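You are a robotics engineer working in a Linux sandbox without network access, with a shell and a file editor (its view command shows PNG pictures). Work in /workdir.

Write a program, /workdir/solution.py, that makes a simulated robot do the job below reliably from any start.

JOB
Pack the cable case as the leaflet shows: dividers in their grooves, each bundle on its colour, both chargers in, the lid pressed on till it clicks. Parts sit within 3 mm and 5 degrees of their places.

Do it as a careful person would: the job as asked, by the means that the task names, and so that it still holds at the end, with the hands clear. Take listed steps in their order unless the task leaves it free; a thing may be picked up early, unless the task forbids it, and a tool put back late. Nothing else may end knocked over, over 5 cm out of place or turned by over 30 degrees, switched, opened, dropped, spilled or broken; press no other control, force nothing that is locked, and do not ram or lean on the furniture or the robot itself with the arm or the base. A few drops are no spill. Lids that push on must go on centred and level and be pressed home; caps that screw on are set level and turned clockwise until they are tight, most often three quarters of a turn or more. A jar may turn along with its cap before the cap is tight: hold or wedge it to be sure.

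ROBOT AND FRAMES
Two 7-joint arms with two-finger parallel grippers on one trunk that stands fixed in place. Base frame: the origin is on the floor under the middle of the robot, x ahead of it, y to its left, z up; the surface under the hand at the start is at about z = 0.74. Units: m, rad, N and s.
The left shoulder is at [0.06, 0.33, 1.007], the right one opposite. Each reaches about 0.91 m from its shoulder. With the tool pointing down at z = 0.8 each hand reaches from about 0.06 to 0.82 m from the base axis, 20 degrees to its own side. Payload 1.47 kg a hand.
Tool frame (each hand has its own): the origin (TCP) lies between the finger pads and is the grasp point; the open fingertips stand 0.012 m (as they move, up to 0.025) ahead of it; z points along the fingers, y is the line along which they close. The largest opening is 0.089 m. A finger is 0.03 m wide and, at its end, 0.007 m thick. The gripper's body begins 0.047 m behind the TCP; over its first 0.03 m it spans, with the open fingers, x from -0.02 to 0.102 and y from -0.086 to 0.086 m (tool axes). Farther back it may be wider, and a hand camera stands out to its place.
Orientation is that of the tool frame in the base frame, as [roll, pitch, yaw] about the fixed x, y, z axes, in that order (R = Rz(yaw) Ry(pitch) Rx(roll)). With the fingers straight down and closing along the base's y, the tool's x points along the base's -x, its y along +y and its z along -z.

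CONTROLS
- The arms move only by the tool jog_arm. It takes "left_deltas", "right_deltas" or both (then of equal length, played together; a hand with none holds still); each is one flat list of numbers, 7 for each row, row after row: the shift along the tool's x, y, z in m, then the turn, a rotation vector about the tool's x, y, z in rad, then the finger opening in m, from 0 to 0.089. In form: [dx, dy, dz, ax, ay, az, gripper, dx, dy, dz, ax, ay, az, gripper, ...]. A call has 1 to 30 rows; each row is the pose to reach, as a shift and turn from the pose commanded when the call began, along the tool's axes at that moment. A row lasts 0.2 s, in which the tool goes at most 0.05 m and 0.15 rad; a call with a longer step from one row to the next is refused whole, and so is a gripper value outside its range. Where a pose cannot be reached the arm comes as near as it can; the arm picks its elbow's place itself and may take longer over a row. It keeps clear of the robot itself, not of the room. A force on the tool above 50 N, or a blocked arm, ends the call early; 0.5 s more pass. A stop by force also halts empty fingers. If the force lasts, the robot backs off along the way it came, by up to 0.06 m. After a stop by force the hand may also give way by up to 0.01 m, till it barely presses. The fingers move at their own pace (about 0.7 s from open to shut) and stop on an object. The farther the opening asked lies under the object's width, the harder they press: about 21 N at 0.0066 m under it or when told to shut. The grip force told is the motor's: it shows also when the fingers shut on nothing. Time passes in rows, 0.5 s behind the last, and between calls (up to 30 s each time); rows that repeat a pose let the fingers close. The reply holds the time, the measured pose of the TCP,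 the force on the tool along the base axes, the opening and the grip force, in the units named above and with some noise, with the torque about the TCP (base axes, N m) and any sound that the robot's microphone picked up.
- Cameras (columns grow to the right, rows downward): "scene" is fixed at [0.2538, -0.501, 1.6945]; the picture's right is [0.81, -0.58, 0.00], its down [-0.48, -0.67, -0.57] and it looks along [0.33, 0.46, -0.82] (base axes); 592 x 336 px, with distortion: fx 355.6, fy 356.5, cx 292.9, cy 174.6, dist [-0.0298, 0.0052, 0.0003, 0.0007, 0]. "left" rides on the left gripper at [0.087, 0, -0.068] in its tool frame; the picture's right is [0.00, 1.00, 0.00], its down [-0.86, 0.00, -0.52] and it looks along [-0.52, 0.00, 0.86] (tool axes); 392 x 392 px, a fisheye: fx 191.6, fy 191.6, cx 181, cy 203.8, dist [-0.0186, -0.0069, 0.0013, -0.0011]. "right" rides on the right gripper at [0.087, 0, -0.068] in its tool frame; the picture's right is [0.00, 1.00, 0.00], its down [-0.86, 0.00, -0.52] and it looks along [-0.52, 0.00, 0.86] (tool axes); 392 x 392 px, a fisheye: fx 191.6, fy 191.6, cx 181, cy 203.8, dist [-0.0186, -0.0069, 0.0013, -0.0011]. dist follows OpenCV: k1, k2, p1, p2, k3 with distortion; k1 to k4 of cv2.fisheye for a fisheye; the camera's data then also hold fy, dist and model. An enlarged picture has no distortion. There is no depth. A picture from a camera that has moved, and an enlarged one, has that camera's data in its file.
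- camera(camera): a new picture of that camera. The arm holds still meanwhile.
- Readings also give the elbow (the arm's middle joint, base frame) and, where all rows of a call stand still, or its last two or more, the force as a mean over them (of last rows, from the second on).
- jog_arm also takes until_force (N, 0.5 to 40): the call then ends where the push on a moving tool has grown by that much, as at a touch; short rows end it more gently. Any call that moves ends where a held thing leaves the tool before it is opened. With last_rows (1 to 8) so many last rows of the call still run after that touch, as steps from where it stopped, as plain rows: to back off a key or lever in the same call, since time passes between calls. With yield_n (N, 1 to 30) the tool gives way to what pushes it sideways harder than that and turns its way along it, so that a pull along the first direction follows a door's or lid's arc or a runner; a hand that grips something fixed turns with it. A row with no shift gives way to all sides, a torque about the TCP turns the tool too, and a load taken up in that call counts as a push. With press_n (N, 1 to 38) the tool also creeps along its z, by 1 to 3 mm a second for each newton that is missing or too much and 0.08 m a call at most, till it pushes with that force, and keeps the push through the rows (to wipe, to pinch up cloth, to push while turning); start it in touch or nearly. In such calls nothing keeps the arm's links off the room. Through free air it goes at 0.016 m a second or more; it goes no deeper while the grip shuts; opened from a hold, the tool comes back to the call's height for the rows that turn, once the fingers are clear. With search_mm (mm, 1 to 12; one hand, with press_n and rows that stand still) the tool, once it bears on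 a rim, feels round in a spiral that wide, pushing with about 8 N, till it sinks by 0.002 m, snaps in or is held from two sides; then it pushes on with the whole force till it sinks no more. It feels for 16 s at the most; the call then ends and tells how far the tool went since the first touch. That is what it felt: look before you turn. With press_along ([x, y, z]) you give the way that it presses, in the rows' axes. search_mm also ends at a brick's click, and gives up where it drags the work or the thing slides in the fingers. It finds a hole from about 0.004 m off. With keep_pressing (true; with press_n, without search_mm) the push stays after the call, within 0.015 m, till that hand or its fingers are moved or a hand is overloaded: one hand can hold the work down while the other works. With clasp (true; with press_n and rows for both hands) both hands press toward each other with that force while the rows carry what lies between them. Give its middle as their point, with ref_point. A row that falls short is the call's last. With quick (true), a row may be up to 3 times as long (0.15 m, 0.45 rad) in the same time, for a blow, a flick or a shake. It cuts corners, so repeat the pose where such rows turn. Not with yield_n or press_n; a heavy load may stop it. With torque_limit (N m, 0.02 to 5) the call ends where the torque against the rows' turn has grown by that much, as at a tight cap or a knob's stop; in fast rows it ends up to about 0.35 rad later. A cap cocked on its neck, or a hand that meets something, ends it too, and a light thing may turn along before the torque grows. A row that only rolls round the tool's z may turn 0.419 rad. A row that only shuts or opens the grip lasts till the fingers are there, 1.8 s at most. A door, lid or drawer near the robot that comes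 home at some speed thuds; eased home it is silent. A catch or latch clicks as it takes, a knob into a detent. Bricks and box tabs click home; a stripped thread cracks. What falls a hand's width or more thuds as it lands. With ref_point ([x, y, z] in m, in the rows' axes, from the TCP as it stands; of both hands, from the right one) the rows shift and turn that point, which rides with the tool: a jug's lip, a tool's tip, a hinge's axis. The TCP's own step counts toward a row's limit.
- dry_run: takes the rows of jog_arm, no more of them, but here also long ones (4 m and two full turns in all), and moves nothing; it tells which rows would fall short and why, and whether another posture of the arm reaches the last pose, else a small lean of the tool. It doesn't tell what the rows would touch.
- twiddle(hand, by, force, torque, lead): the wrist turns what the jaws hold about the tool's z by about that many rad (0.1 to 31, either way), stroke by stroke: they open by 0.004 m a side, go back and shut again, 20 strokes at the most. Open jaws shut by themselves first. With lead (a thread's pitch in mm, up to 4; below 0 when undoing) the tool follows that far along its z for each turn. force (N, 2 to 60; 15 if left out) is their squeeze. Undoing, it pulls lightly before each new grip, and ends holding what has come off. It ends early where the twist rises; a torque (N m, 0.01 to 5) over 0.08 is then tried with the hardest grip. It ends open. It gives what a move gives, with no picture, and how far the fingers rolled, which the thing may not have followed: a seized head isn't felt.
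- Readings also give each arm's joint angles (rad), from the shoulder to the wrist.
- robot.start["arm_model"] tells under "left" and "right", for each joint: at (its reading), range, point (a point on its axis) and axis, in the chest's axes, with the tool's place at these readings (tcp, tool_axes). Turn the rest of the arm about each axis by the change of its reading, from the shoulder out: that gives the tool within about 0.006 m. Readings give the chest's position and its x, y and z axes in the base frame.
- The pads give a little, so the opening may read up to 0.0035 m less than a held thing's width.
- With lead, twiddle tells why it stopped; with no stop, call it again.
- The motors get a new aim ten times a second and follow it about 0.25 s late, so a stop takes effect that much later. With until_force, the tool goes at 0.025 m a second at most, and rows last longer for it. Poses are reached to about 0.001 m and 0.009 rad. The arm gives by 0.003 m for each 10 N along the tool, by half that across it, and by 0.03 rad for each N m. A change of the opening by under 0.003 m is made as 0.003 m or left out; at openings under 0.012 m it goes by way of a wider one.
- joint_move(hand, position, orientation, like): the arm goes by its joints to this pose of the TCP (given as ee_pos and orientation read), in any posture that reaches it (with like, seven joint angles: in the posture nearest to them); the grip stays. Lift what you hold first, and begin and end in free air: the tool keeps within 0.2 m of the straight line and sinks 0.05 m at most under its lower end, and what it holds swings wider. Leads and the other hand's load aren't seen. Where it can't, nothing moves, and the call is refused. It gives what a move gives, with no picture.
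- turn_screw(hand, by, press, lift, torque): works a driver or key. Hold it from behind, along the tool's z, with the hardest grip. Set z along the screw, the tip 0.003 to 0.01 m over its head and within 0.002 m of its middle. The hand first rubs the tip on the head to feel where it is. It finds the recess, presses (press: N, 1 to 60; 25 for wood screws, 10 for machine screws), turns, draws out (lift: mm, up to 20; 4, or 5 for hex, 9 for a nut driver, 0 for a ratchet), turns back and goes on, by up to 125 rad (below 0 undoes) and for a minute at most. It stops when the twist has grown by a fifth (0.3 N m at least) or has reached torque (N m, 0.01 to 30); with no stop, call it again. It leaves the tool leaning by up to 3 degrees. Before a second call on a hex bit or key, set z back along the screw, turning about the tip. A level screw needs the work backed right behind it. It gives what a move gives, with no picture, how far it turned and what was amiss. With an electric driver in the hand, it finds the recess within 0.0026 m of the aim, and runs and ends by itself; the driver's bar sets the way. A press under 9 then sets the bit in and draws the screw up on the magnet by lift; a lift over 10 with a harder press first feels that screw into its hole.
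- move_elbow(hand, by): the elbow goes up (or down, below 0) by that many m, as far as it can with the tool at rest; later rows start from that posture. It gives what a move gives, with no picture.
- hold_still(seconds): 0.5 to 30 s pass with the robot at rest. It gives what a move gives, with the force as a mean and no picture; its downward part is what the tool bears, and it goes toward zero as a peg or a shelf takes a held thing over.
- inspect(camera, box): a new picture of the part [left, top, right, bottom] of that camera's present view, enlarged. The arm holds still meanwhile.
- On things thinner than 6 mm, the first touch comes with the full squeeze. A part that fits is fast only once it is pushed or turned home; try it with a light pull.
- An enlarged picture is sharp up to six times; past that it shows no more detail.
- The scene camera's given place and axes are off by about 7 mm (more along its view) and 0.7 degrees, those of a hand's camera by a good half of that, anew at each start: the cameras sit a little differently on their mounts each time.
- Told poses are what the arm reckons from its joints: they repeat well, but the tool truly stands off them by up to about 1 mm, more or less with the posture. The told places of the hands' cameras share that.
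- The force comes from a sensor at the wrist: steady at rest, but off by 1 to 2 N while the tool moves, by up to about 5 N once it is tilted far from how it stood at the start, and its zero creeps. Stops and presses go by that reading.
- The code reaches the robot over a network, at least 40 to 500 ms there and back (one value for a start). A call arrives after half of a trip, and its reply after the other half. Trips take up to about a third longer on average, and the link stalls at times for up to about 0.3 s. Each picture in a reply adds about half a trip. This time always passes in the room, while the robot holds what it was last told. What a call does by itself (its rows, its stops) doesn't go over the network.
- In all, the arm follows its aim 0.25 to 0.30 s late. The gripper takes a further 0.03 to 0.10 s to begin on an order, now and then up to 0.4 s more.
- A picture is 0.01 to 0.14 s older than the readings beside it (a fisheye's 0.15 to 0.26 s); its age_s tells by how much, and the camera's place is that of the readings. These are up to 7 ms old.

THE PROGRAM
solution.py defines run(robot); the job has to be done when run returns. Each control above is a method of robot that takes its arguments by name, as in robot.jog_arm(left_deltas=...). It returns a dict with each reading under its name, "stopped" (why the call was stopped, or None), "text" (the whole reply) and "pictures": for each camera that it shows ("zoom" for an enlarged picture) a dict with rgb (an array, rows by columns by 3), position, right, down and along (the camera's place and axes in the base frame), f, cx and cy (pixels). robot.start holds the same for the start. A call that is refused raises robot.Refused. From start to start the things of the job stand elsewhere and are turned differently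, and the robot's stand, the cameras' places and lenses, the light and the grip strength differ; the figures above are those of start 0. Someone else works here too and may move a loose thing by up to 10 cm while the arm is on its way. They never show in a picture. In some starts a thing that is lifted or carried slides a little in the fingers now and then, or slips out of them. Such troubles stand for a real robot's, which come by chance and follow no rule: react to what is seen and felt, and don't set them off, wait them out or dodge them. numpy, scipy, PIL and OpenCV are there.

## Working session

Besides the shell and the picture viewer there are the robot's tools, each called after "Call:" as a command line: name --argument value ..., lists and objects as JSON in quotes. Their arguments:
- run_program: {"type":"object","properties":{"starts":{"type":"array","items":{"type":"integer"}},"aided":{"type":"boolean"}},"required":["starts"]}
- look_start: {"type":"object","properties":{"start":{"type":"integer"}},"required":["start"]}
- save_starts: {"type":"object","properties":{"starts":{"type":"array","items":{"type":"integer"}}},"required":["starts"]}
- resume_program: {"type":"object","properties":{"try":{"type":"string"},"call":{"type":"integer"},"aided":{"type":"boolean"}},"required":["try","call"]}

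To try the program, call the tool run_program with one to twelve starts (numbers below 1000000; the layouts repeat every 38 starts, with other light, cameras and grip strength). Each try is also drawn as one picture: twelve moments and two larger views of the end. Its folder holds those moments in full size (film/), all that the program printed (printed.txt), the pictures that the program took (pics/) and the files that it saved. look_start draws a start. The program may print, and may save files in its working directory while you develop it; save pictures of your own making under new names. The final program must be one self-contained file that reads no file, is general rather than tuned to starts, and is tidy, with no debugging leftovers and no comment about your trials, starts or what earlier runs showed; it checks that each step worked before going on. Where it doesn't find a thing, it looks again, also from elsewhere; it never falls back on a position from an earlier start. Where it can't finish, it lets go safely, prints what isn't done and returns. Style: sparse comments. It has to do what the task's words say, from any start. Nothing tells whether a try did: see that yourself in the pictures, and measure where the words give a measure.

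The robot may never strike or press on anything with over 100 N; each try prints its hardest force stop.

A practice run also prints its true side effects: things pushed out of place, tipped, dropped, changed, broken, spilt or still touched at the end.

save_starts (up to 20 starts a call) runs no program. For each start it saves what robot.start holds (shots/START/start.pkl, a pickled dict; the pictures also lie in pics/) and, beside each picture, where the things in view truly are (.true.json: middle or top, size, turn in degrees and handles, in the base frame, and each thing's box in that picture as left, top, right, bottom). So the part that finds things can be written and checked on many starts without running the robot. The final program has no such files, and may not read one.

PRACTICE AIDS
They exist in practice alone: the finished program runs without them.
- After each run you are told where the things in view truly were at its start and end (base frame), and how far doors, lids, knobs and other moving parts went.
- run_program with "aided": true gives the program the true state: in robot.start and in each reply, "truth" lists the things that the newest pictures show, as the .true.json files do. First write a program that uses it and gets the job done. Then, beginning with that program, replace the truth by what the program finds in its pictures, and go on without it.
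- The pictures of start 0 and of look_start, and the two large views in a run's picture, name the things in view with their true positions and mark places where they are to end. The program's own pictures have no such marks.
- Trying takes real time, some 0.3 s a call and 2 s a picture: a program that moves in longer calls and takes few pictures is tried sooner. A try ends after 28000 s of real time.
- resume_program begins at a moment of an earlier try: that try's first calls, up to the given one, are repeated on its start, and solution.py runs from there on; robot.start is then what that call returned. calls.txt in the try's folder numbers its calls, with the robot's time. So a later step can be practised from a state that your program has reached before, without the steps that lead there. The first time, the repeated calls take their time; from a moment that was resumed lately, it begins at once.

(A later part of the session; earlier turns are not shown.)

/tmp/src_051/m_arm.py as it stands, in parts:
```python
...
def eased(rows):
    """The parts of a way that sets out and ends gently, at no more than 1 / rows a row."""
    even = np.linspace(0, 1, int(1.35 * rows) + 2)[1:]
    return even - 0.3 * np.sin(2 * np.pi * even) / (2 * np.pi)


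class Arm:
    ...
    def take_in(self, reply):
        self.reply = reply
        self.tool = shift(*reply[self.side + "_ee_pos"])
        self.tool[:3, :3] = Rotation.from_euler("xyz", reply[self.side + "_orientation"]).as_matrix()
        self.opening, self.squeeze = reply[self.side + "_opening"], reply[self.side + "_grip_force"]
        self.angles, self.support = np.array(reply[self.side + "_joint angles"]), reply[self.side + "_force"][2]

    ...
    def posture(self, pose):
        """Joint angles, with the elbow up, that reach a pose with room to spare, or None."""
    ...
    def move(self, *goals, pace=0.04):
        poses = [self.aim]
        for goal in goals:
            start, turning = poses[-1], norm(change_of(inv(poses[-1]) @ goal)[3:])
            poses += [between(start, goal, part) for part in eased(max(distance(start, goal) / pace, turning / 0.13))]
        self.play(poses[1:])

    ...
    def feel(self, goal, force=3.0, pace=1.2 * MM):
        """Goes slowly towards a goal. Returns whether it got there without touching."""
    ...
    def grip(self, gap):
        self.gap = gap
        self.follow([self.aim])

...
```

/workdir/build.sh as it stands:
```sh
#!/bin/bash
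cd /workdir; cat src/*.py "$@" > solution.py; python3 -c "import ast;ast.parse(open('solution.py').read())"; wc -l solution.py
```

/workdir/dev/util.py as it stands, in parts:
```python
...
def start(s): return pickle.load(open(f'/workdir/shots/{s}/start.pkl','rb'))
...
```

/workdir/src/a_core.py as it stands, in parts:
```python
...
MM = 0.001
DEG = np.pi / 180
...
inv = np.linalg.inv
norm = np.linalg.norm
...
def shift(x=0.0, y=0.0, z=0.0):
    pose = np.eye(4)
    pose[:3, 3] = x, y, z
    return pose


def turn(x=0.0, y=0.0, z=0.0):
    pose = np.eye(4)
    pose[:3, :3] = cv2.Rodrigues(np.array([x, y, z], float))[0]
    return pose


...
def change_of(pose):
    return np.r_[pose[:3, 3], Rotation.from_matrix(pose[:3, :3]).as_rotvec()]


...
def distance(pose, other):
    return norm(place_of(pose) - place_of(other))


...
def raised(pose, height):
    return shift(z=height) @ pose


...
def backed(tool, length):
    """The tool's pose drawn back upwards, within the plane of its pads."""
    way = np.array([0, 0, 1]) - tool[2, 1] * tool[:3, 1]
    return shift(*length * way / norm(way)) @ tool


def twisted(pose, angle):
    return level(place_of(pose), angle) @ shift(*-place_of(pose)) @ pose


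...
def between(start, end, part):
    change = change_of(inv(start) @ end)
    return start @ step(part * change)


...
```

View /workdir/runs/051_start102/film.png

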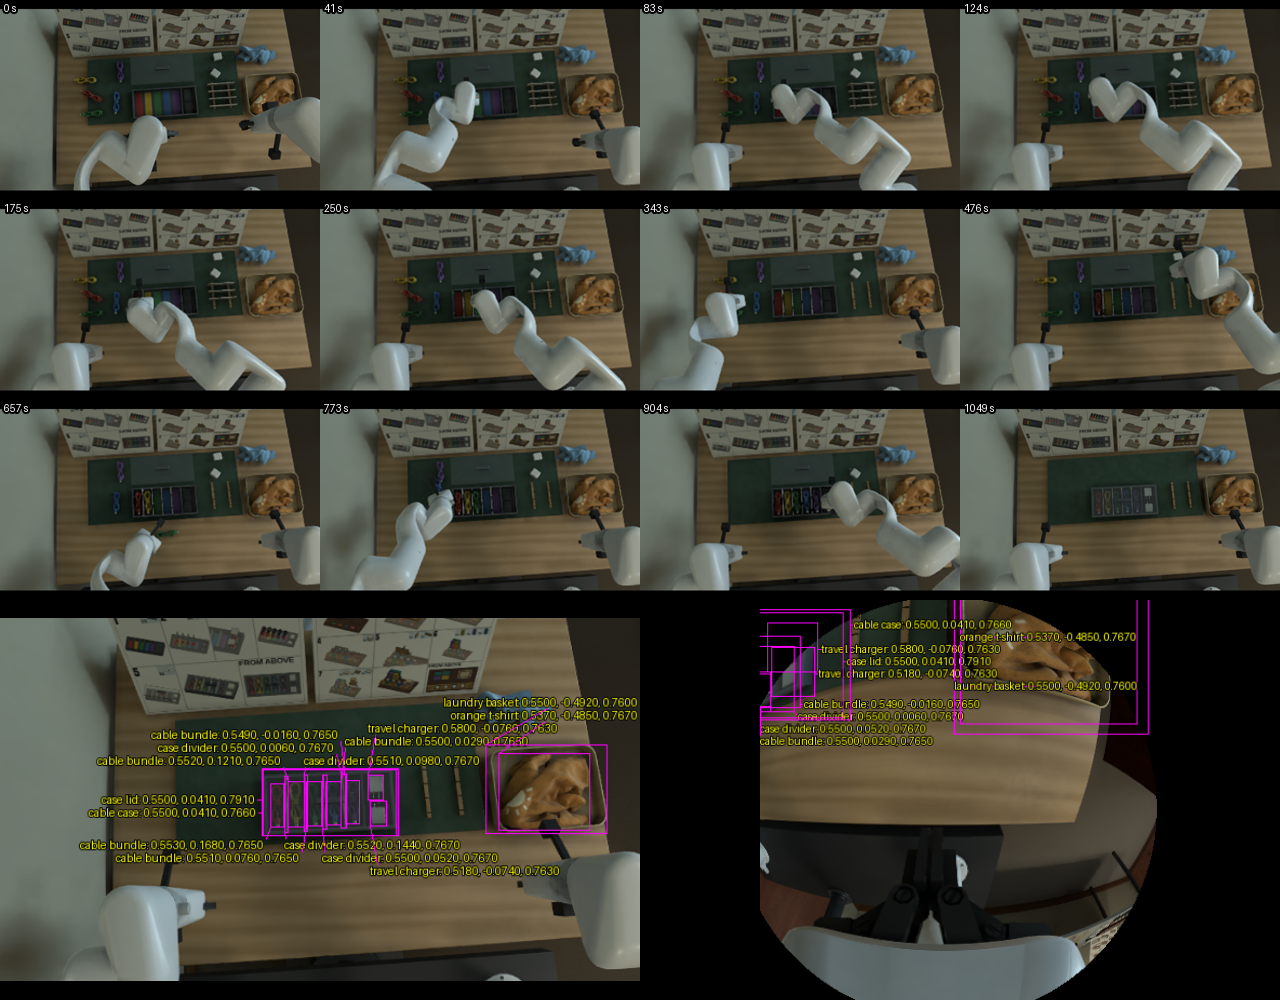

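```bash
cd /workdir; sed -n 420,450p runs/051_start102/calls.txt | tr '\n' ';'; echo; ls runs/051_start102/pics | wc -l; ls runs/051_start102/pics/*.png | tail -75 | xargs -n1 basename | tr '\n' ' '; ls runs/051_start102/film; cat runs/051_start102/pics/014_left.json | head -c 600
```

```text
420 714.2 s jog_arm;421 716.5 s joint_move;422 718.5 s jog_arm;423 718.7 s camera;424 720.4 s joint_move;425 721.5 s jog_arm;426 721.8 s inspect;427 723.2 s joint_move;428 724.4 s jog_arm;429 724.7 s inspect;430 726.5 s joint_move;431 728.0 s jog_arm;432 728.2 s inspect;433 729.6 s jog_arm;434 733.6 s jog_arm;435 734.7 s jog_arm;436 737.4 s jog_arm;437 739.1 s hold_still;438 739.9 s jog_arm;439 741.6 s hold_still;440 742.8 s jog_arm;441 744.6 s hold_still;442 745.7 s jog_arm;443 746.9 s jog_arm;444 748.9 s joint_move;445 750.3 s jog_arm;446 750.5 s camera;447 752.5 s joint_move;448 753.6 s jog_arm;449 753.9 s camera;450 754.4 s inspect;
256
309_left.png 312_left.png 315_left.png 321_right.png 324_right.png 327_right.png 330_right.png 335_left.png 338_left.png 342_zoom.png 345_zoom.png 348_left.png 366_zoom.png 370_zoom.png 374_zoom.png 383_zoom.png 386_left.png 398_left.png 399_zoom.png 401_zoom.png 405_left.png 408_zoom.png 411_zoom.png 414_left.png 418_zoom.png 434_zoom.png 438_zoom.png 442_zoom.png 450_zoom.png 453_left.png 465_left.png 466_zoom.png 468_zoom.png 472_left.png 475_zoom.png 478_zoom.png 481_zoom.png 496_left.png 499_left.png 500_zoom.png 502_zoom.png 506_left.png 509_zoom.png 512_zoom.png 515_zoom.png 524_zoom.png 527_left.png 538_left.png 539_zoom.png 541_zoom.png 546_left.png 549_zoom.png 552_zoom.png 555_zoom.png 563_zoom.png 566_left.png 580_right.png 581_zoom.png 583_zoom.png 587_right.png 590_zoom.png 594_zoom.png 598_zoom.png 607_right.png 608_zoom.png 625_right.png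 628_zoom.png 632_zoom.png 636_zoom.png 646_right.png 647_zoom.png 667_left.png 670_left.png 676_left.png 680_left.png 00_0s.png
01_41s.png
02_83s.png
03_124s.png
04_175s.png
05_250s.png
06_343s.png
07_476s.png
08_657s.png
09_773s.png
10_904s.png
11_1049s.png
{"position": [0.6234, -0.0066, 0.9649], "right": [-0.5136, -0.858, 0.0009], "down": [-0.732, 0.4388, 0.5212], "along": [-0.4476, 0.267, -0.8535], "f": 191.6, "cx": 181.0, "cy": 203.8, "fy": 191.6, "dist": [-0.0186, -0.0069, 0.0013, -0.0011], "model": "fisheye", "age_s": 0.242}
```

```bash
cd /workdir/runs/051_start102/pics; python3 - <<'EOF'
import cv2,numpy as np,json
ims=[]
for n in ('472_left','478_zoom','481_zoom','496_left','512_zoom'):
    im=cv2.imread(n+'.png'); im=np.clip(im*(110/im.mean())**0.7,0,255).astype(np.uint8); im=cv2.resize(im,(330,330)); cv2.putText(im,n,(3,14),0,0.5,(0,255,255)); ims.append(im); j=json.load(open(n+'.json')); print(n,j['position'],j['along'])
cv2.imwrite('/tmp/a.png',np.hstack(ims))
EOF
cd /workdir; cat > dev/x11.py <<'EOF'
def run(robot):
    s = robot.start
    print({k: v for k, v in s.items() if k.startswith('left') or k == 'stopped'})
    print(s['text'][-600:])
EOF
cp dev/x11.py solution.py
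```

```text
472_left [0.6298, 0.3504, 1.0264] [-0.3456, -0.0127, -0.9383]
478_zoom [0.5632, 0.2295, 0.9483] [-0.3419, 0.0324, -0.9391]
481_zoom [0.5496, 0.276, 0.9361] [-0.0338, -0.0021, -0.9995]
496_left [0.5493, 0.0354, 1.0457] [-0.2963, 0.1774, -0.9385]
512_zoom [0.6352, 0.2103, 0.9477] [-0.3429, 0.0443, -0.9383]
```

View /tmp/a.png

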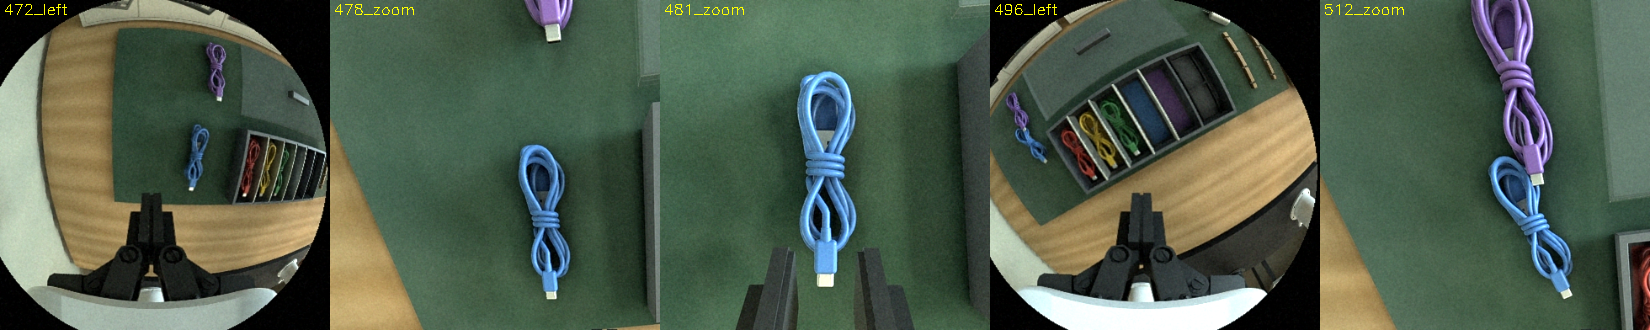

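```bash
cd /workdir; cat > dev/x11.py <<'EOF'
np.set_printoptions(precision=3, suppress=True, linewidth=200)
class Spy:
    def __init__(s, r): s.r, s.Refused = r, r.Refused; import pickle; s.start = pickle.load(open('/workdir/shots/46/start.pkl', 'rb'))
    def __getattr__(s, n):
        def call(**kw):
            r = getattr(s.r, n)(**kw); s.show(n, r); return r
        return call
    def show(s, n, r):
        print(n, r['clock'], r['left_ee_pos'], r['left_orientation'], 'q', r['left_joint angles'], 'F', r['left_force'], r.get('stopped'), [l for l in r['text'].split('\n') if l.split(':')[0] not in r])
def run(robot):
    R = Spy(robot); arm = Arm(R, 'left', lambda p: True); arm.take_in(R.hold_still(seconds=0.5)); arm.aim = arm.tool; arm.gap = 0.021
    print(np.array(R.start['arm_model']['left']['range']).T, arm.shoulder)
    tool = backed(arm.aim, -0.04); print('model', arm.posture(arm.aim), arm.posture(tool))
    arm.feel(tool, force=4, pace=2.5 * MM); arm.grip(0.0)
    try: arm.move(backed(tool, 0.012), backed(tool, 0.045), pace=0.012)
    except Setback as e: print(e)
EOF
./build.sh dev/x11.py
```

```text
2016 solution.py
```

Call:
resume_program --try "051_start102" --call 433 --aided true

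```text
start 102: the program ran to its end; ended at 739 s after 4 calls; force stops 0; side effects: cc hank blue is still touched; picture: runs/052_start102/film.png
truly, at the start (base frame, m): case divider middle [0.51, -0.24, 0.766], turned -90.0 degrees; case divider middle [0.546, -0.24, 0.766], turned -90.0 degrees; case divider middle [0.582, -0.24, 0.766], turned -90.0 degrees; case divider middle [0.618, -0.24, 0.766], turned -90.0 degrees; cable bundle middle [0.604, 0.399, 0.759], turned -121.0 degrees; cable bundle middle [0.686, 0.428, 0.757], turned -94.0 degrees; cable bundle middle [0.514, 0.399, 0.759], turned -90.0 degrees; cable bundle middle [0.561, 0.275, 0.761], turned -5.0 degrees; cable bundle middle [0.716, 0.252, 0.761], turned 0.0 degrees; travel charger middle [0.68, -0.216, 0.759], turned -42.0 degrees; travel charger middle [0.763, -0.251, 0.759], turned -174.0 degrees; case lid middle [0.718, 0.04, 0.762], turned -90.0 degrees; cable case middle [0.545, 0.04, 0.766], turned -90.0 degrees; green work board middle [0.628, 0.04, 0.75], turned -90.0 degrees; orange t-shirt middle [0.537, -0.485, 0.767], its own corners (two of the hem, then the upper outer ends) [[0.528, -0.524, 0.746], [0.546, -0.538, 0.745], [0.628, -0.492, 0.746], [0.458, -0.581, 0.745]], the middle of its top edge [0.488, -0.481, 0.745], 25% lying open
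truly, at the end (base frame, m): case divider middle [0.55, 0.145, 0.767], turned 179.0 degrees; case divider middle [0.55, 0.099, 0.767], turned 179.0 degrees; case divider middle [0.549, 0.008, 0.767], turned 180.0 degrees; case divider middle [0.549, 0.053, 0.767], turned 179.0 degrees; cable bundle middle [0.551, 0.169, 0.765], turned -1.0 degrees; cable bundle middle [0.55, 0.123, 0.765], turned 1.0 degrees; cable bundle middle [0.55, 0.077, 0.765], turned 2.0 degrees; cable bundle middle [0.561, 0.275, 0.807], turned -5.0 degrees; cable bundle middle [0.716, 0.252, 0.761], turned 0.0 degrees; travel charger middle [0.68, -0.216, 0.759], turned -42.0 degrees; travel charger middle [0.763, -0.251, 0.759], turned -174.0 degrees; case lid middle [0.718, 0.04, 0.762], turned -90.0 degrees; cable case middle [0.549, 0.042, 0.766], turned -91.0 degrees; green work board middle [0.628, 0.04, 0.75], turned -90.0 degrees; orange t-shirt middle [0.537, -0.485, 0.767], its own corners (two of the hem, then the upper outer ends) [[0.528, -0.524, 0.746], [0.546, -0.538, 0.745], [0.628, -0.492, 0.746], [0.458, -0.581, 0.745]], the middle of its top edge [0.488, -0.481, 0.745], 25% lying open; laundry basket middle [0.55, -0.492, 0.76], turned -90.0 degrees
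hold_still 730.9 [0.5081, 0.279, 0.8348] [3.136, -0.511, -0.08] q [0.155, 0.038, -0.187, 2.67, -0.721, -0.098, 0.627] F [0.0, 0.3, -0.2] None []
[[-3.054 -2.025 -3.054 -0.052 -3.054 -1.658 -3.054]
 [ 3.054  2.059  3.054  3.159  3.054  3.107  3.054]] [0.06  0.33  1.007]
model [-0.002  0.031 -0.005  2.686 -0.569 -0.096  0.491] [ 0.145  0.181 -0.003  2.71   0.094 -0.261 -0.036]
jog_arm 735.1 [0.508, 0.279, 0.7947] [-3.14, -0.51, -0.075] q [0.862, 0.328, -0.96, 2.59, -1.068, -0.346, 1.047] F [0.3, 0.8, -0.1] None []
jog_arm 736.2 [0.508, 0.2791, 0.7946] [-3.14, -0.51, -0.077] q [0.862, 0.328, -0.96, 2.59, -1.068, -0.346, 1.047] F [0.2, 0.7, 0.1] None []
jog_arm 738.4 [0.507, 0.2782, 0.8392] [-3.138, -0.51, -0.081] q [0.213, 0.017, -0.232, 2.676, -0.698, -0.077, 0.611] F [-0.4, -0.6, -1.4] None []
```

```bash
cd /workdir; cat > dev/x12.py <<'EOF'
def run(robot):
    print(robot.start['text'][:1500])
    r = robot.hold_still(seconds=1); print(r['left_ee_pos'], r['left_orientation'], r['left_joint angles'], r['left_force'])
EOF
./build.sh dev/x12.py
```

```text
2003 solution.py
```

Call:
resume_program --try "051_start102" --call 436 --aided true

```text
start 102: the program ran to its end; ended at 739 s after 1 calls; force stops 0; side effects: cc hank blue is still touched; picture: runs/053_start102/film.png
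truly, at the start (base frame, m): case divider middle [0.51, -0.24, 0.766], turned -90.0 degrees; case divider middle [0.546, -0.24, 0.766], turned -90.0 degrees; case divider middle [0.582, -0.24, 0.766], turned -90.0 degrees; case divider middle [0.618, -0.24, 0.766], turned -90.0 degrees; cable bundle middle [0.604, 0.399, 0.759], turned -121.0 degrees; cable bundle middle [0.686, 0.428, 0.757], turned -94.0 degrees; cable bundle middle [0.514, 0.399, 0.759], turned -90.0 degrees; cable bundle middle [0.561, 0.275, 0.761], turned -5.0 degrees; cable bundle middle [0.716, 0.252, 0.761], turned 0.0 degrees; travel charger middle [0.68, -0.216, 0.759], turned -42.0 degrees; travel charger middle [0.763, -0.251, 0.759], turned -174.0 degrees; case lid middle [0.718, 0.04, 0.762], turned -90.0 degrees; cable case middle [0.545, 0.04, 0.766], turned -90.0 degrees; green work board middle [0.628, 0.04, 0.75], turned -90.0 degrees; orange t-shirt middle [0.537, -0.485, 0.767], its own corners (two of the hem, then the upper outer ends) [[0.528, -0.524, 0.746], [0.546, -0.538, 0.745], [0.628, -0.492, 0.746], [0.458, -0.581, 0.745]], the middle of its top edge [0.488, -0.481, 0.745], 25% lying open
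truly, at the end (base frame, m): case divider middle [0.55, 0.145, 0.767], turned 179.0 degrees; case divider middle [0.55, 0.099, 0.767], turned 179.0 degrees; case divider middle [0.549, 0.008, 0.767], turned 180.0 degrees; case divider middle [0.549, 0.053, 0.767], turned 179.0 degrees; cable bundle middle [0.551, 0.169, 0.765], turned -1.0 degrees; cable bundle middle [0.55, 0.123, 0.765], turned 1.0 degrees; cable bundle middle [0.55, 0.077, 0.765], turned 2.0 degrees; cable bundle middle [0.546, 0.253, 0.783], turned -8.0 degrees; cable bundle middle [0.716, 0.252, 0.761], turned 0.0 degrees; travel charger middle [0.68, -0.216, 0.759], turned -42.0 degrees; travel charger middle [0.763, -0.251, 0.759], turned -174.0 degrees; case lid middle [0.718, 0.04, 0.762], turned -90.0 degrees; cable case middle [0.549, 0.042, 0.766], turned -91.0 degrees; green work board middle [0.628, 0.04, 0.75], turned -90.0 degrees; orange t-shirt middle [0.537, -0.485, 0.767], its own corners (two of the hem, then the upper outer ends) [[0.528, -0.524, 0.746], [0.546, -0.538, 0.745], [0.628, -0.492, 0.746], [0.458, -0.581, 0.745]], the middle of its top edge [0.488, -0.481, 0.745], 25% lying open; laundry basket middle [0.55, -0.492, 0.76], turned -90.0 degrees
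clock: 737.4
left_ee_pos: [0.5118, 0.2823, 0.8452]
left_orientation: [3.141, -0.525, -0.07]
left_force: [3.5, 3.8, 3.8]
left_torque: [-0.32, 0.41, -0.22]
left_opening: 0.0112
left_grip_force: 28.2
left_joint angles: [0.204, 0.012, -0.234, 2.667, -0.707, -0.079, 0.621]
left_elbow: [0.116, 0.331, 1.2989]
right_ee_pos: [0.3296, -0.3297, 0.98]
right_orientation: [-3.14, -0.002, 0.002]
right_force: [0.3, 0.7, 0.6]
right_torque: [-0.07, 0.08, -0.01]
right_opening: 0.0
right_grip_force: 22.4
right_joint angles: [0.003, -0.728, -0.002, 2.618, 0.0, 1.25, 0.0]
right_elbow: [-0.0961, -0.3311, 1.2612]
left joints allow a turn about the tool's z of: [3.84, -2.618]
chest position: [-0.0002, 0.0003, 1.0072]
chest axes: [[1.0, 0.0, 0.0004], [0.0, 1.0, -0.0002], [-0.0004, 0.0002, 1.0]]
[0.5056, 0.2983, 0.8498] [-3.138, -0.536, -0.04] [0.208, -0.01, -0.293, 2.672, -0.84, -0.077, 0.728] [4.1, 11.4, 5.0]
```

```bash
cd /workdir; cat > dev/x12.py <<'EOF'
def run(robot):
    def show(n, r): print(n, r['clock'], r['left_ee_pos'], r['left_joint angles'], r['left_force'], r['left_opening'], (r['stopped'] or '')[:70])
    show('open', robot.jog_arm(left_deltas=[0, 0, 0, 0, 0, 0, 0.03]))
    for _ in range(8): show('hold', robot.hold_still(seconds=0.5))
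    show('up', robot.jog_arm(left_deltas=[0.005, 0, -0.01, 0, 0, 0, 0.03, 0.01, 0, -0.02, 0, 0, 0, 0.03, 0.015, 0, -0.03, 0, 0, 0, 0.03, 0.02, 0, -0.04, 0, 0, 0, 0.03]))
    for _ in range(4): show('hold', robot.hold_still(seconds=0.5))
EOF
./build.sh dev/x12.py
```

```text
2006 solution.py
```

Call:
resume_program --try "051_start102" --call 436 --aided true

```text
start 102: the program ran to its end; ended at 755 s after 14 calls; force stops 0; side effects: none; picture: runs/054_start102/film.png
truly, at the start (base frame, m): case divider middle [0.51, -0.24, 0.766], turned -90.0 degrees; case divider middle [0.546, -0.24, 0.766], turned -90.0 degrees; case divider middle [0.582, -0.24, 0.766], turned -90.0 degrees; case divider middle [0.618, -0.24, 0.766], turned -90.0 degrees; cable bundle middle [0.604, 0.399, 0.759], turned -121.0 degrees; cable bundle middle [0.686, 0.428, 0.757], turned -94.0 degrees; cable bundle middle [0.514, 0.399, 0.759], turned -90.0 degrees; cable bundle middle [0.561, 0.275, 0.761], turned -5.0 degrees; cable bundle middle [0.716, 0.252, 0.761], turned 0.0 degrees; travel charger middle [0.68, -0.216, 0.759], turned -42.0 degrees; travel charger middle [0.763, -0.251, 0.759], turned -174.0 degrees; case lid middle [0.718, 0.04, 0.762], turned -90.0 degrees; cable case middle [0.545, 0.04, 0.766], turned -90.0 degrees; green work board middle [0.628, 0.04, 0.75], turned -90.0 degrees; orange t-shirt middle [0.537, -0.485, 0.767], its own corners (two of the hem, then the upper outer ends) [[0.528, -0.524, 0.746], [0.546, -0.538, 0.745], [0.628, -0.492, 0.746], [0.458, -0.581, 0.745]], the middle of its top edge [0.488, -0.481, 0.745], 25% lying open
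truly, at the end (base frame, m): case divider middle [0.55, 0.145, 0.767], turned 179.0 degrees; case divider middle [0.55, 0.099, 0.767], turned 179.0 degrees; case divider middle [0.549, 0.008, 0.767], turned 180.0 degrees; case divider middle [0.549, 0.053, 0.767], turned 179.0 degrees; cable bundle middle [0.551, 0.169, 0.765], turned -1.0 degrees; cable bundle middle [0.55, 0.123, 0.765], turned 1.0 degrees; cable bundle middle [0.55, 0.077, 0.765], turned 2.0 degrees; cable bundle middle [0.565, 0.315, 0.763], turned 10.0 degrees; cable bundle middle [0.716, 0.252, 0.761], turned 0.0 degrees; travel charger middle [0.68, -0.216, 0.759], turned -42.0 degrees; travel charger middle [0.763, -0.251, 0.759], turned -174.0 degrees; case lid middle [0.718, 0.04, 0.762], turned -90.0 degrees; cable case middle [0.549, 0.042, 0.766], turned -91.0 degrees; green work board middle [0.628, 0.04, 0.75], turned -90.0 degrees; orange t-shirt middle [0.537, -0.485, 0.767], its own corners (two of the hem, then the upper outer ends) [[0.528, -0.524, 0.746], [0.546, -0.538, 0.745], [0.628, -0.492, 0.746], [0.458, -0.581, 0.745]], the middle of its top edge [0.488, -0.481, 0.745], 25% lying open; laundry basket middle [0.55, -0.492, 0.76], turned -90.0 degrees
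open 738.5 [0.508, 0.279, 0.8404] [0.206, 0.017, -0.227, 2.674, -0.695, -0.079, 0.613] [0.6, 0.6, -0.3] 0.03 
hold 739.7 [0.5076, 0.2787, 0.84] [0.206, 0.017, -0.225, 2.674, -0.695, -0.079, 0.613] [0.6, 0.5, -0.3] 0.03 
hold 741.0 [0.5076, 0.2787, 0.84] [0.206, 0.017, -0.225, 2.674, -0.695, -0.079, 0.613] [0.6, 0.5, -0.3] 0.03 
hold 742.3 [0.5076, 0.2787, 0.84] [0.206, 0.017, -0.225, 2.674, -0.695, -0.079, 0.613] [0.6, 0.6, -0.2] 0.03 
hold 743.6 [0.5076, 0.2787, 0.84] [0.206, 0.017, -0.225, 2.674, -0.695, -0.079, 0.613] [0.6, 0.6, -0.2] 0.03 
hold 744.8 [0.5076, 0.2787, 0.84] [0.206, 0.017, -0.225, 2.674, -0.695, -0.079, 0.613] [0.5, 0.6, -0.2] 0.03 
hold 746.0 [0.5076, 0.2787, 0.84] [0.206, 0.017, -0.225, 2.674, -0.695, -0.079, 0.613] [0.6, 0.6, -0.3] 0.03 
hold 747.3 [0.5076, 0.2787, 0.84] [0.206, 0.017, -0.225, 2.674, -0.695, -0.079, 0.613] [0.6, 0.6, -0.3] 0.03 
hold 748.5 [0.5076, 0.2787, 0.84] [0.206, 0.017, -0.225, 2.674, -0.695, -0.079, 0.613] [0.6, 0.6, -0.3] 0.03 
up 750.1 [0.5057, 0.2783, 0.8839] [0.159, -0.15, -0.072, 2.704, -0.194, 0.077, 0.199] [0.0, 0.6, -0.2] 0.03 
hold 751.4 [0.506, 0.2782, 0.8839] [0.157, -0.15, -0.07, 2.704, -0.195, 0.077, 0.201] [0.0, 0.5, -0.3] 0.03 
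hold 752.6 [0.506, 0.2782, 0.8839] [0.157, -0.15, -0.07, 2.704, -0.195, 0.077, 0.201] [0.1, 0.5, -0.3] 0.03 
hold 753.8 [0.506, 0.2782, 0.8839] [0.157, -0.15, -0.07, 2.704, -0.195, 0.077, 0.201] [0.1, 0.5, -0.3] 0.03 
hold 755.1 [0.506, 0.2782, 0.8839] [0.157, -0.15, -0.07, 2.704, -0.195, 0.077, 0.201] [0.1, 0.5, -0.2] 0.03
```

```bash
cd /workdir; cat > dev/x12.py <<'EOF'
def run(robot):
    def show(n, r):
        t = [t for t in robot.camera(camera='left')['truth'] if 'bundle' in t['name']]
        t = min(t, key=lambda t: norm(np.array(t['centre']) - r['left_ee_pos']))
        print(n, r['clock'], r['left_ee_pos'], r['left_joint angles'], r['left_force'], r['left_opening'], r['left_grip_force'], t['centre'], t['yaw'], t['tilt'], (r['stopped'] or '')[:70])
    show('up', robot.jog_arm(left_deltas=[0.005, 0, -0.01, 0, 0, 0, 0.0, 0.01, 0, -0.02, 0, 0, 0, 0.0, 0.015, 0, -0.03, 0, 0, 0, 0.0, 0.02, 0, -0.04, 0, 0, 0, 0.0]))
    for _ in range(6): show('hold', robot.hold_still(seconds=0.5))
EOF
./build.sh dev/x12.py
```

```text
2007 solution.py
```

Call:
resume_program --try "051_start102" --call 436 --aided true

```text
start 102: the program ran to its end; ended at 749 s after 14 calls; force stops 0; side effects: cc hank blue is still touched; picture: runs/055_start102/film.png
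truly, at the start (base frame, m): case divider middle [0.51, -0.24, 0.766], turned -90.0 degrees; case divider middle [0.546, -0.24, 0.766], turned -90.0 degrees; case divider middle [0.582, -0.24, 0.766], turned -90.0 degrees; case divider middle [0.618, -0.24, 0.766], turned -90.0 degrees; cable bundle middle [0.604, 0.399, 0.759], turned -121.0 degrees; cable bundle middle [0.686, 0.428, 0.757], turned -94.0 degrees; cable bundle middle [0.514, 0.399, 0.759], turned -90.0 degrees; cable bundle middle [0.561, 0.275, 0.761], turned -5.0 degrees; cable bundle middle [0.716, 0.252, 0.761], turned 0.0 degrees; travel charger middle [0.68, -0.216, 0.759], turned -42.0 degrees; travel charger middle [0.763, -0.251, 0.759], turned -174.0 degrees; case lid middle [0.718, 0.04, 0.762], turned -90.0 degrees; cable case middle [0.545, 0.04, 0.766], turned -90.0 degrees; green work board middle [0.628, 0.04, 0.75], turned -90.0 degrees; orange t-shirt middle [0.537, -0.485, 0.767], its own corners (two of the hem, then the upper outer ends) [[0.528, -0.524, 0.746], [0.546, -0.538, 0.745], [0.628, -0.492, 0.746], [0.458, -0.581, 0.745]], the middle of its top edge [0.488, -0.481, 0.745], 25% lying open
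truly, at the end (base frame, m): case divider middle [0.55, 0.145, 0.767], turned 179.0 degrees; case divider middle [0.55, 0.099, 0.767], turned 179.0 degrees; case divider middle [0.549, 0.008, 0.767], turned 180.0 degrees; case divider middle [0.549, 0.053, 0.767], turned 179.0 degrees; cable bundle middle [0.551, 0.169, 0.765], turned -1.0 degrees; cable bundle middle [0.55, 0.123, 0.765], turned 1.0 degrees; cable bundle middle [0.55, 0.077, 0.765], turned 2.0 degrees; cable bundle middle [0.559, 0.275, 0.85], turned -5.0 degrees; cable bundle middle [0.716, 0.252, 0.761], turned 0.0 degrees; travel charger middle [0.68, -0.216, 0.759], turned -42.0 degrees; travel charger middle [0.763, -0.251, 0.759], turned -174.0 degrees; case lid middle [0.718, 0.04, 0.762], turned -90.0 degrees; cable case middle [0.549, 0.042, 0.766], turned -91.0 degrees; green work board middle [0.628, 0.04, 0.75], turned -90.0 degrees; orange t-shirt middle [0.537, -0.485, 0.767], its own corners (two of the hem, then the upper outer ends) [[0.528, -0.524, 0.746], [0.546, -0.538, 0.745], [0.628, -0.492, 0.746], [0.458, -0.581, 0.745]], the middle of its top edge [0.488, -0.481, 0.745], 25% lying open; laundry basket middle [0.55, -0.492, 0.76], turned -90.0 degrees
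up 739.0 [0.5053, 0.2789, 0.8847] [0.145, -0.154, -0.056, 2.705, -0.173, 0.079, 0.18] [0.1, 0.2, -0.3] 0.0112 28.0 [0.559, 0.275, 0.85] -5.0 0 
hold 740.6 [0.5055, 0.2792, 0.8845] [0.147, -0.154, -0.058, 2.705, -0.173, 0.079, 0.18] [0.3, 0.6, -0.5] 0.0112 28.6 [0.559, 0.275, 0.85] -5.0 0 
hold 742.3 [0.5055, 0.2792, 0.8845] [0.147, -0.154, -0.058, 2.705, -0.173, 0.079, 0.18] [0.4, 0.6, -0.5] 0.0112 27.6 [0.559, 0.275, 0.85] -5.0 0 
hold 743.9 [0.5055, 0.2792, 0.8845] [0.147, -0.154, -0.058, 2.705, -0.173, 0.079, 0.18] [0.3, 0.6, -0.5] 0.0112 27.8 [0.559, 0.275, 0.85] -5.0 0 
hold 745.5 [0.5055, 0.2792, 0.8845] [0.147, -0.154, -0.058, 2.705, -0.173, 0.079, 0.18] [0.4, 0.5, -0.4] 0.0112 27.9 [0.559, 0.275, 0.85] -5.0 0 
hold 747.1 [0.5055, 0.2792, 0.8845] [0.147, -0.154, -0.058, 2.705, -0.173, 0.079, 0.18] [0.3, 0.6, -0.5] 0.0112 28.0 [0.559, 0.275, 0.85] -5.0 0 
hold 748.7 [0.5055, 0.2792, 0.8845] [0.147, -0.154, -0.058, 2.705, -0.173, 0.079, 0.18] [0.4, 0.5, -0.5] 0.0112 27.4 [0.559, 0.275, 0.85] -5.0 0
```

```bash
cd /workdir; cat > dev/x12.py <<'EOF'
import pickle
class Spy:
    def __init__(s, r): s.r, s.Refused = r, r.Refused; s.start = pickle.load(open('/workdir/shots/46/start.pkl', 'rb'))
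    def __getattr__(s, n): return getattr(s.r, n)
def run(robot):
    base = shift(0.508, 0.279, 0.8397); base[:3, :3] = Rotation.from_euler('xyz', [-3.14, -0.51, -0.077]).as_matrix()
    arm = Arm(Spy(robot), 'left', lambda p: True); arm.take_in(robot.start); arm.aim = base; arm.gap = 0.0
    def go(goal):
        rows = [np.r_[change_of(inv(arm.aim) @ between(arm.aim, goal, p)), arm.gap] for p in [*eased(max(distance(arm.aim, goal) / 0.012, 2)), 1]]
        arm.take_in(robot.jog_arm(left_deltas=np.ravel(rows).tolist())); arm.aim = arm.tool if arm.reply['stopped'] else goal
    go(raised(base, 0.05))
    for dz, lean, yaw in [(0, 0, 0), (-12, 0, 0), (-6, 0, 0), (3, 0, 0), (6, 0, 0), (12, 0, 0), (20, 0, 0), (3, 5, 0), (3, -5, 0), (3, 10, 0), (3, -10, 0), (3, 0, 5), (3, 0, -5), (3, 0, 12), (3, 0, -12), (0, 0, 0)]:
        goal = twisted(raised(base, dz * MM) @ turn(y=lean * DEG), yaw * DEG)
        go(raised(goal, 0.04)); go(goal); errors = [distance(arm.tool, goal)]; q = arm.angles
        for _ in range(4):
            if errors[-1] > 0.008: break
            arm.take_in(robot.hold_still(seconds=0.5)); errors.append(distance(arm.tool, goal))
        print(dz, lean, yaw, q.round(2).tolist(), (np.array(errors) * 1000).round(1).tolist(), arm.opening)
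        go(raised(goal, 0.05))
EOF
./build.sh dev/x12.py
```

```text
2019 solution.py
```

Call:
resume_program --try "051_start102" --call 436 --aided true

```text
start 102: the program crashed; ended at 892 s after 100 calls; force stops 0; side effects: cc hank blue is still touched; picture: runs/056_start102/film.png
truly, at the start (base frame, m): case divider middle [0.51, -0.24, 0.766], turned -90.0 degrees; case divider middle [0.546, -0.24, 0.766], turned -90.0 degrees; case divider middle [0.582, -0.24, 0.766], turned -90.0 degrees; case divider middle [0.618, -0.24, 0.766], turned -90.0 degrees; cable bundle middle [0.604, 0.399, 0.759], turned -121.0 degrees; cable bundle middle [0.686, 0.428, 0.757], turned -94.0 degrees; cable bundle middle [0.514, 0.399, 0.759], turned -90.0 degrees; cable bundle middle [0.561, 0.275, 0.761], turned -5.0 degrees; cable bundle middle [0.716, 0.252, 0.761], turned 0.0 degrees; travel charger middle [0.68, -0.216, 0.759], turned -42.0 degrees; travel charger middle [0.763, -0.251, 0.759], turned -174.0 degrees; case lid middle [0.718, 0.04, 0.762], turned -90.0 degrees; cable case middle [0.545, 0.04, 0.766], turned -90.0 degrees; green work board middle [0.628, 0.04, 0.75], turned -90.0 degrees; orange t-shirt middle [0.537, -0.485, 0.767], its own corners (two of the hem, then the upper outer ends) [[0.528, -0.524, 0.746], [0.546, -0.538, 0.745], [0.628, -0.492, 0.746], [0.458, -0.581, 0.745]], the middle of its top edge [0.488, -0.481, 0.745], 25% lying open
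truly, at the end (base frame, m): case divider middle [0.55, 0.145, 0.767], turned 179.0 degrees; case divider middle [0.55, 0.099, 0.767], turned 179.0 degrees; case divider middle [0.549, 0.008, 0.767], turned 180.0 degrees; case divider middle [0.549, 0.053, 0.767], turned 179.0 degrees; cable bundle middle [0.551, 0.169, 0.765], turned -1.0 degrees; cable bundle middle [0.55, 0.123, 0.765], turned 1.0 degrees; cable bundle middle [0.55, 0.077, 0.765], turned 2.0 degrees; cable bundle middle [0.561, 0.286, 0.857], turned 8.0 degrees; cable bundle middle [0.716, 0.252, 0.761], turned 0.0 degrees; travel charger middle [0.68, -0.216, 0.759], turned -42.0 degrees; travel charger middle [0.763, -0.251, 0.759], turned -174.0 degrees; case lid middle [0.718, 0.04, 0.762], turned -90.0 degrees; cable case middle [0.549, 0.042, 0.766], turned -91.0 degrees; green work board middle [0.628, 0.04, 0.75], turned -90.0 degrees; orange t-shirt middle [0.537, -0.485, 0.767], its own corners (two of the hem, then the upper outer ends) [[0.528, -0.524, 0.746], [0.546, -0.538, 0.745], [0.628, -0.492, 0.746], [0.458, -0.581, 0.745]], the middle of its top edge [0.488, -0.481, 0.745], 25% lying open; laundry basket middle [0.55, -0.492, 0.76], turned -90.0 degrees
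0 0 0 [0.06, 0.01, -0.06, 2.69, -0.54, -0.08, 0.48] [1.7, 0.9, 0.5, 0.5, 0.5] 0.0112
-12 0 0 [0.0, 0.09, -0.09, 2.59, -1.21, -0.09, 1.07] [3.8, 0.7, 0.9, 0.9, 0.9] 0.0112
-6 0 0 [-0.24, 0.05, 0.16, 2.62, -1.04, -0.08, 0.91] [0.4, 0.4, 0.4, 0.4, 0.4] 0.0112
3 0 0 [-0.36, 0.0, 0.37, 2.69, -0.54, -0.07, 0.48] [0.3, 0.3, 0.4, 0.4, 0.4] 0.0112
6 0 0 [-0.36, -0.02, 0.42, 2.71, -0.26, -0.07, 0.25] [0.5, 0.5, 0.5, 0.5, 0.5] 0.0112
12 0 0 [-0.35, -0.04, 0.45, 2.72, -0.1, -0.05, 0.13] [0.3, 0.2, 0.3, 0.2, 0.2] 0.0112
20 0 0 [-0.26, -0.07, 0.38, 2.71, 0.01, -0.02, 0.05] [0.8, 0.8, 0.8, 0.8, 0.8] 0.0112
3 5 0 [-0.25, 0.03, 0.47, 2.76, 0.35, -0.25, -0.24] [1.0, 0.8, 0.8, 0.8, 0.8] 0.0112
3 -5 0 [-0.16, -0.01, 0.27, 2.66, -0.1, 0.08, 0.12] [0.8, 0.7, 0.8, 0.8, 0.8] 0.0112
3 10 0 [-0.16, 0.08, 0.35, 2.81, 0.22, -0.44, -0.13] [1.1, 0.9, 1.0, 1.0, 1.0] 0.0112
3 -10 0 [-0.09, -0.01, 0.21, 2.59, -0.04, 0.22, 0.08] [0.6, 0.4, 0.4, 0.4, 0.4] 0.0112
3 0 5 [-0.52, 0.02, 0.49, 2.62, -1.0, -0.01, 0.96] [0.4, 0.7, 0.7, 0.7, 0.7] 0.0112
3 0 -5 [0.31, 0.01, -0.06, 2.67, 0.68, -0.06, -0.61] [1.1, 0.7, 0.7, 0.7, 0.7] 0.0112
3 0 12 [-0.63, 0.01, 0.63, 2.59, -1.15, 0.08, 1.26] [0.5, 0.4, 0.4, 0.5, 0.5] 0.0112
Traceback (most recent call last):
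  File "solution.py", line 2014, in run
    go(raised(goal, 0.04)); go(goal); errors = [distance(arm.tool, goal)]; q = arm.angles
    ~~^^^^^^^^^^^^^^^^^^^^
  File "solution.py", line 2010, in go
    arm.take_in(robot.jog_arm(left_deltas=np.ravel(rows).tolist())); arm.aim = arm.tool if arm.reply['stopped'] else goal
                ~~~~~~~~~~~~~^^^^^^^^^^^^^^^^^^^^^^^^^^^^^^^^^^^^^
Refused: row 2 steps farther than a row can; nothing moved
```

```bash
cd /workdir && cat build.sh && ./build.sh && cmp solution.py /tmp/sol_051.py && echo same; wc -l solution.py src/*; ls runs | tail
```

```text
#!/bin/bash
cd /workdir; cat src/*.py "$@" > solution.py; python3 -c "import ast;ast.parse(open('solution.py').read())"; wc -l solution.py
2000 solution.py
same
  2000 solution.py
   411 src/a_core.py
   100 src/b_case.py
   112 src/c_divider.py
   112 src/d_bundle.py
    49 src/e_charger.py
    72 src/f_lid.py
   237 src/m_arm.py
   428 src/p_job.py
   475 src/q_pack.py
     4 src/z_run.py
  4000 total
051_start105
051_start106
051_start107
051_start108
051_start109
052_start102
053_start102
054_start102
055_start102
056_start102
```

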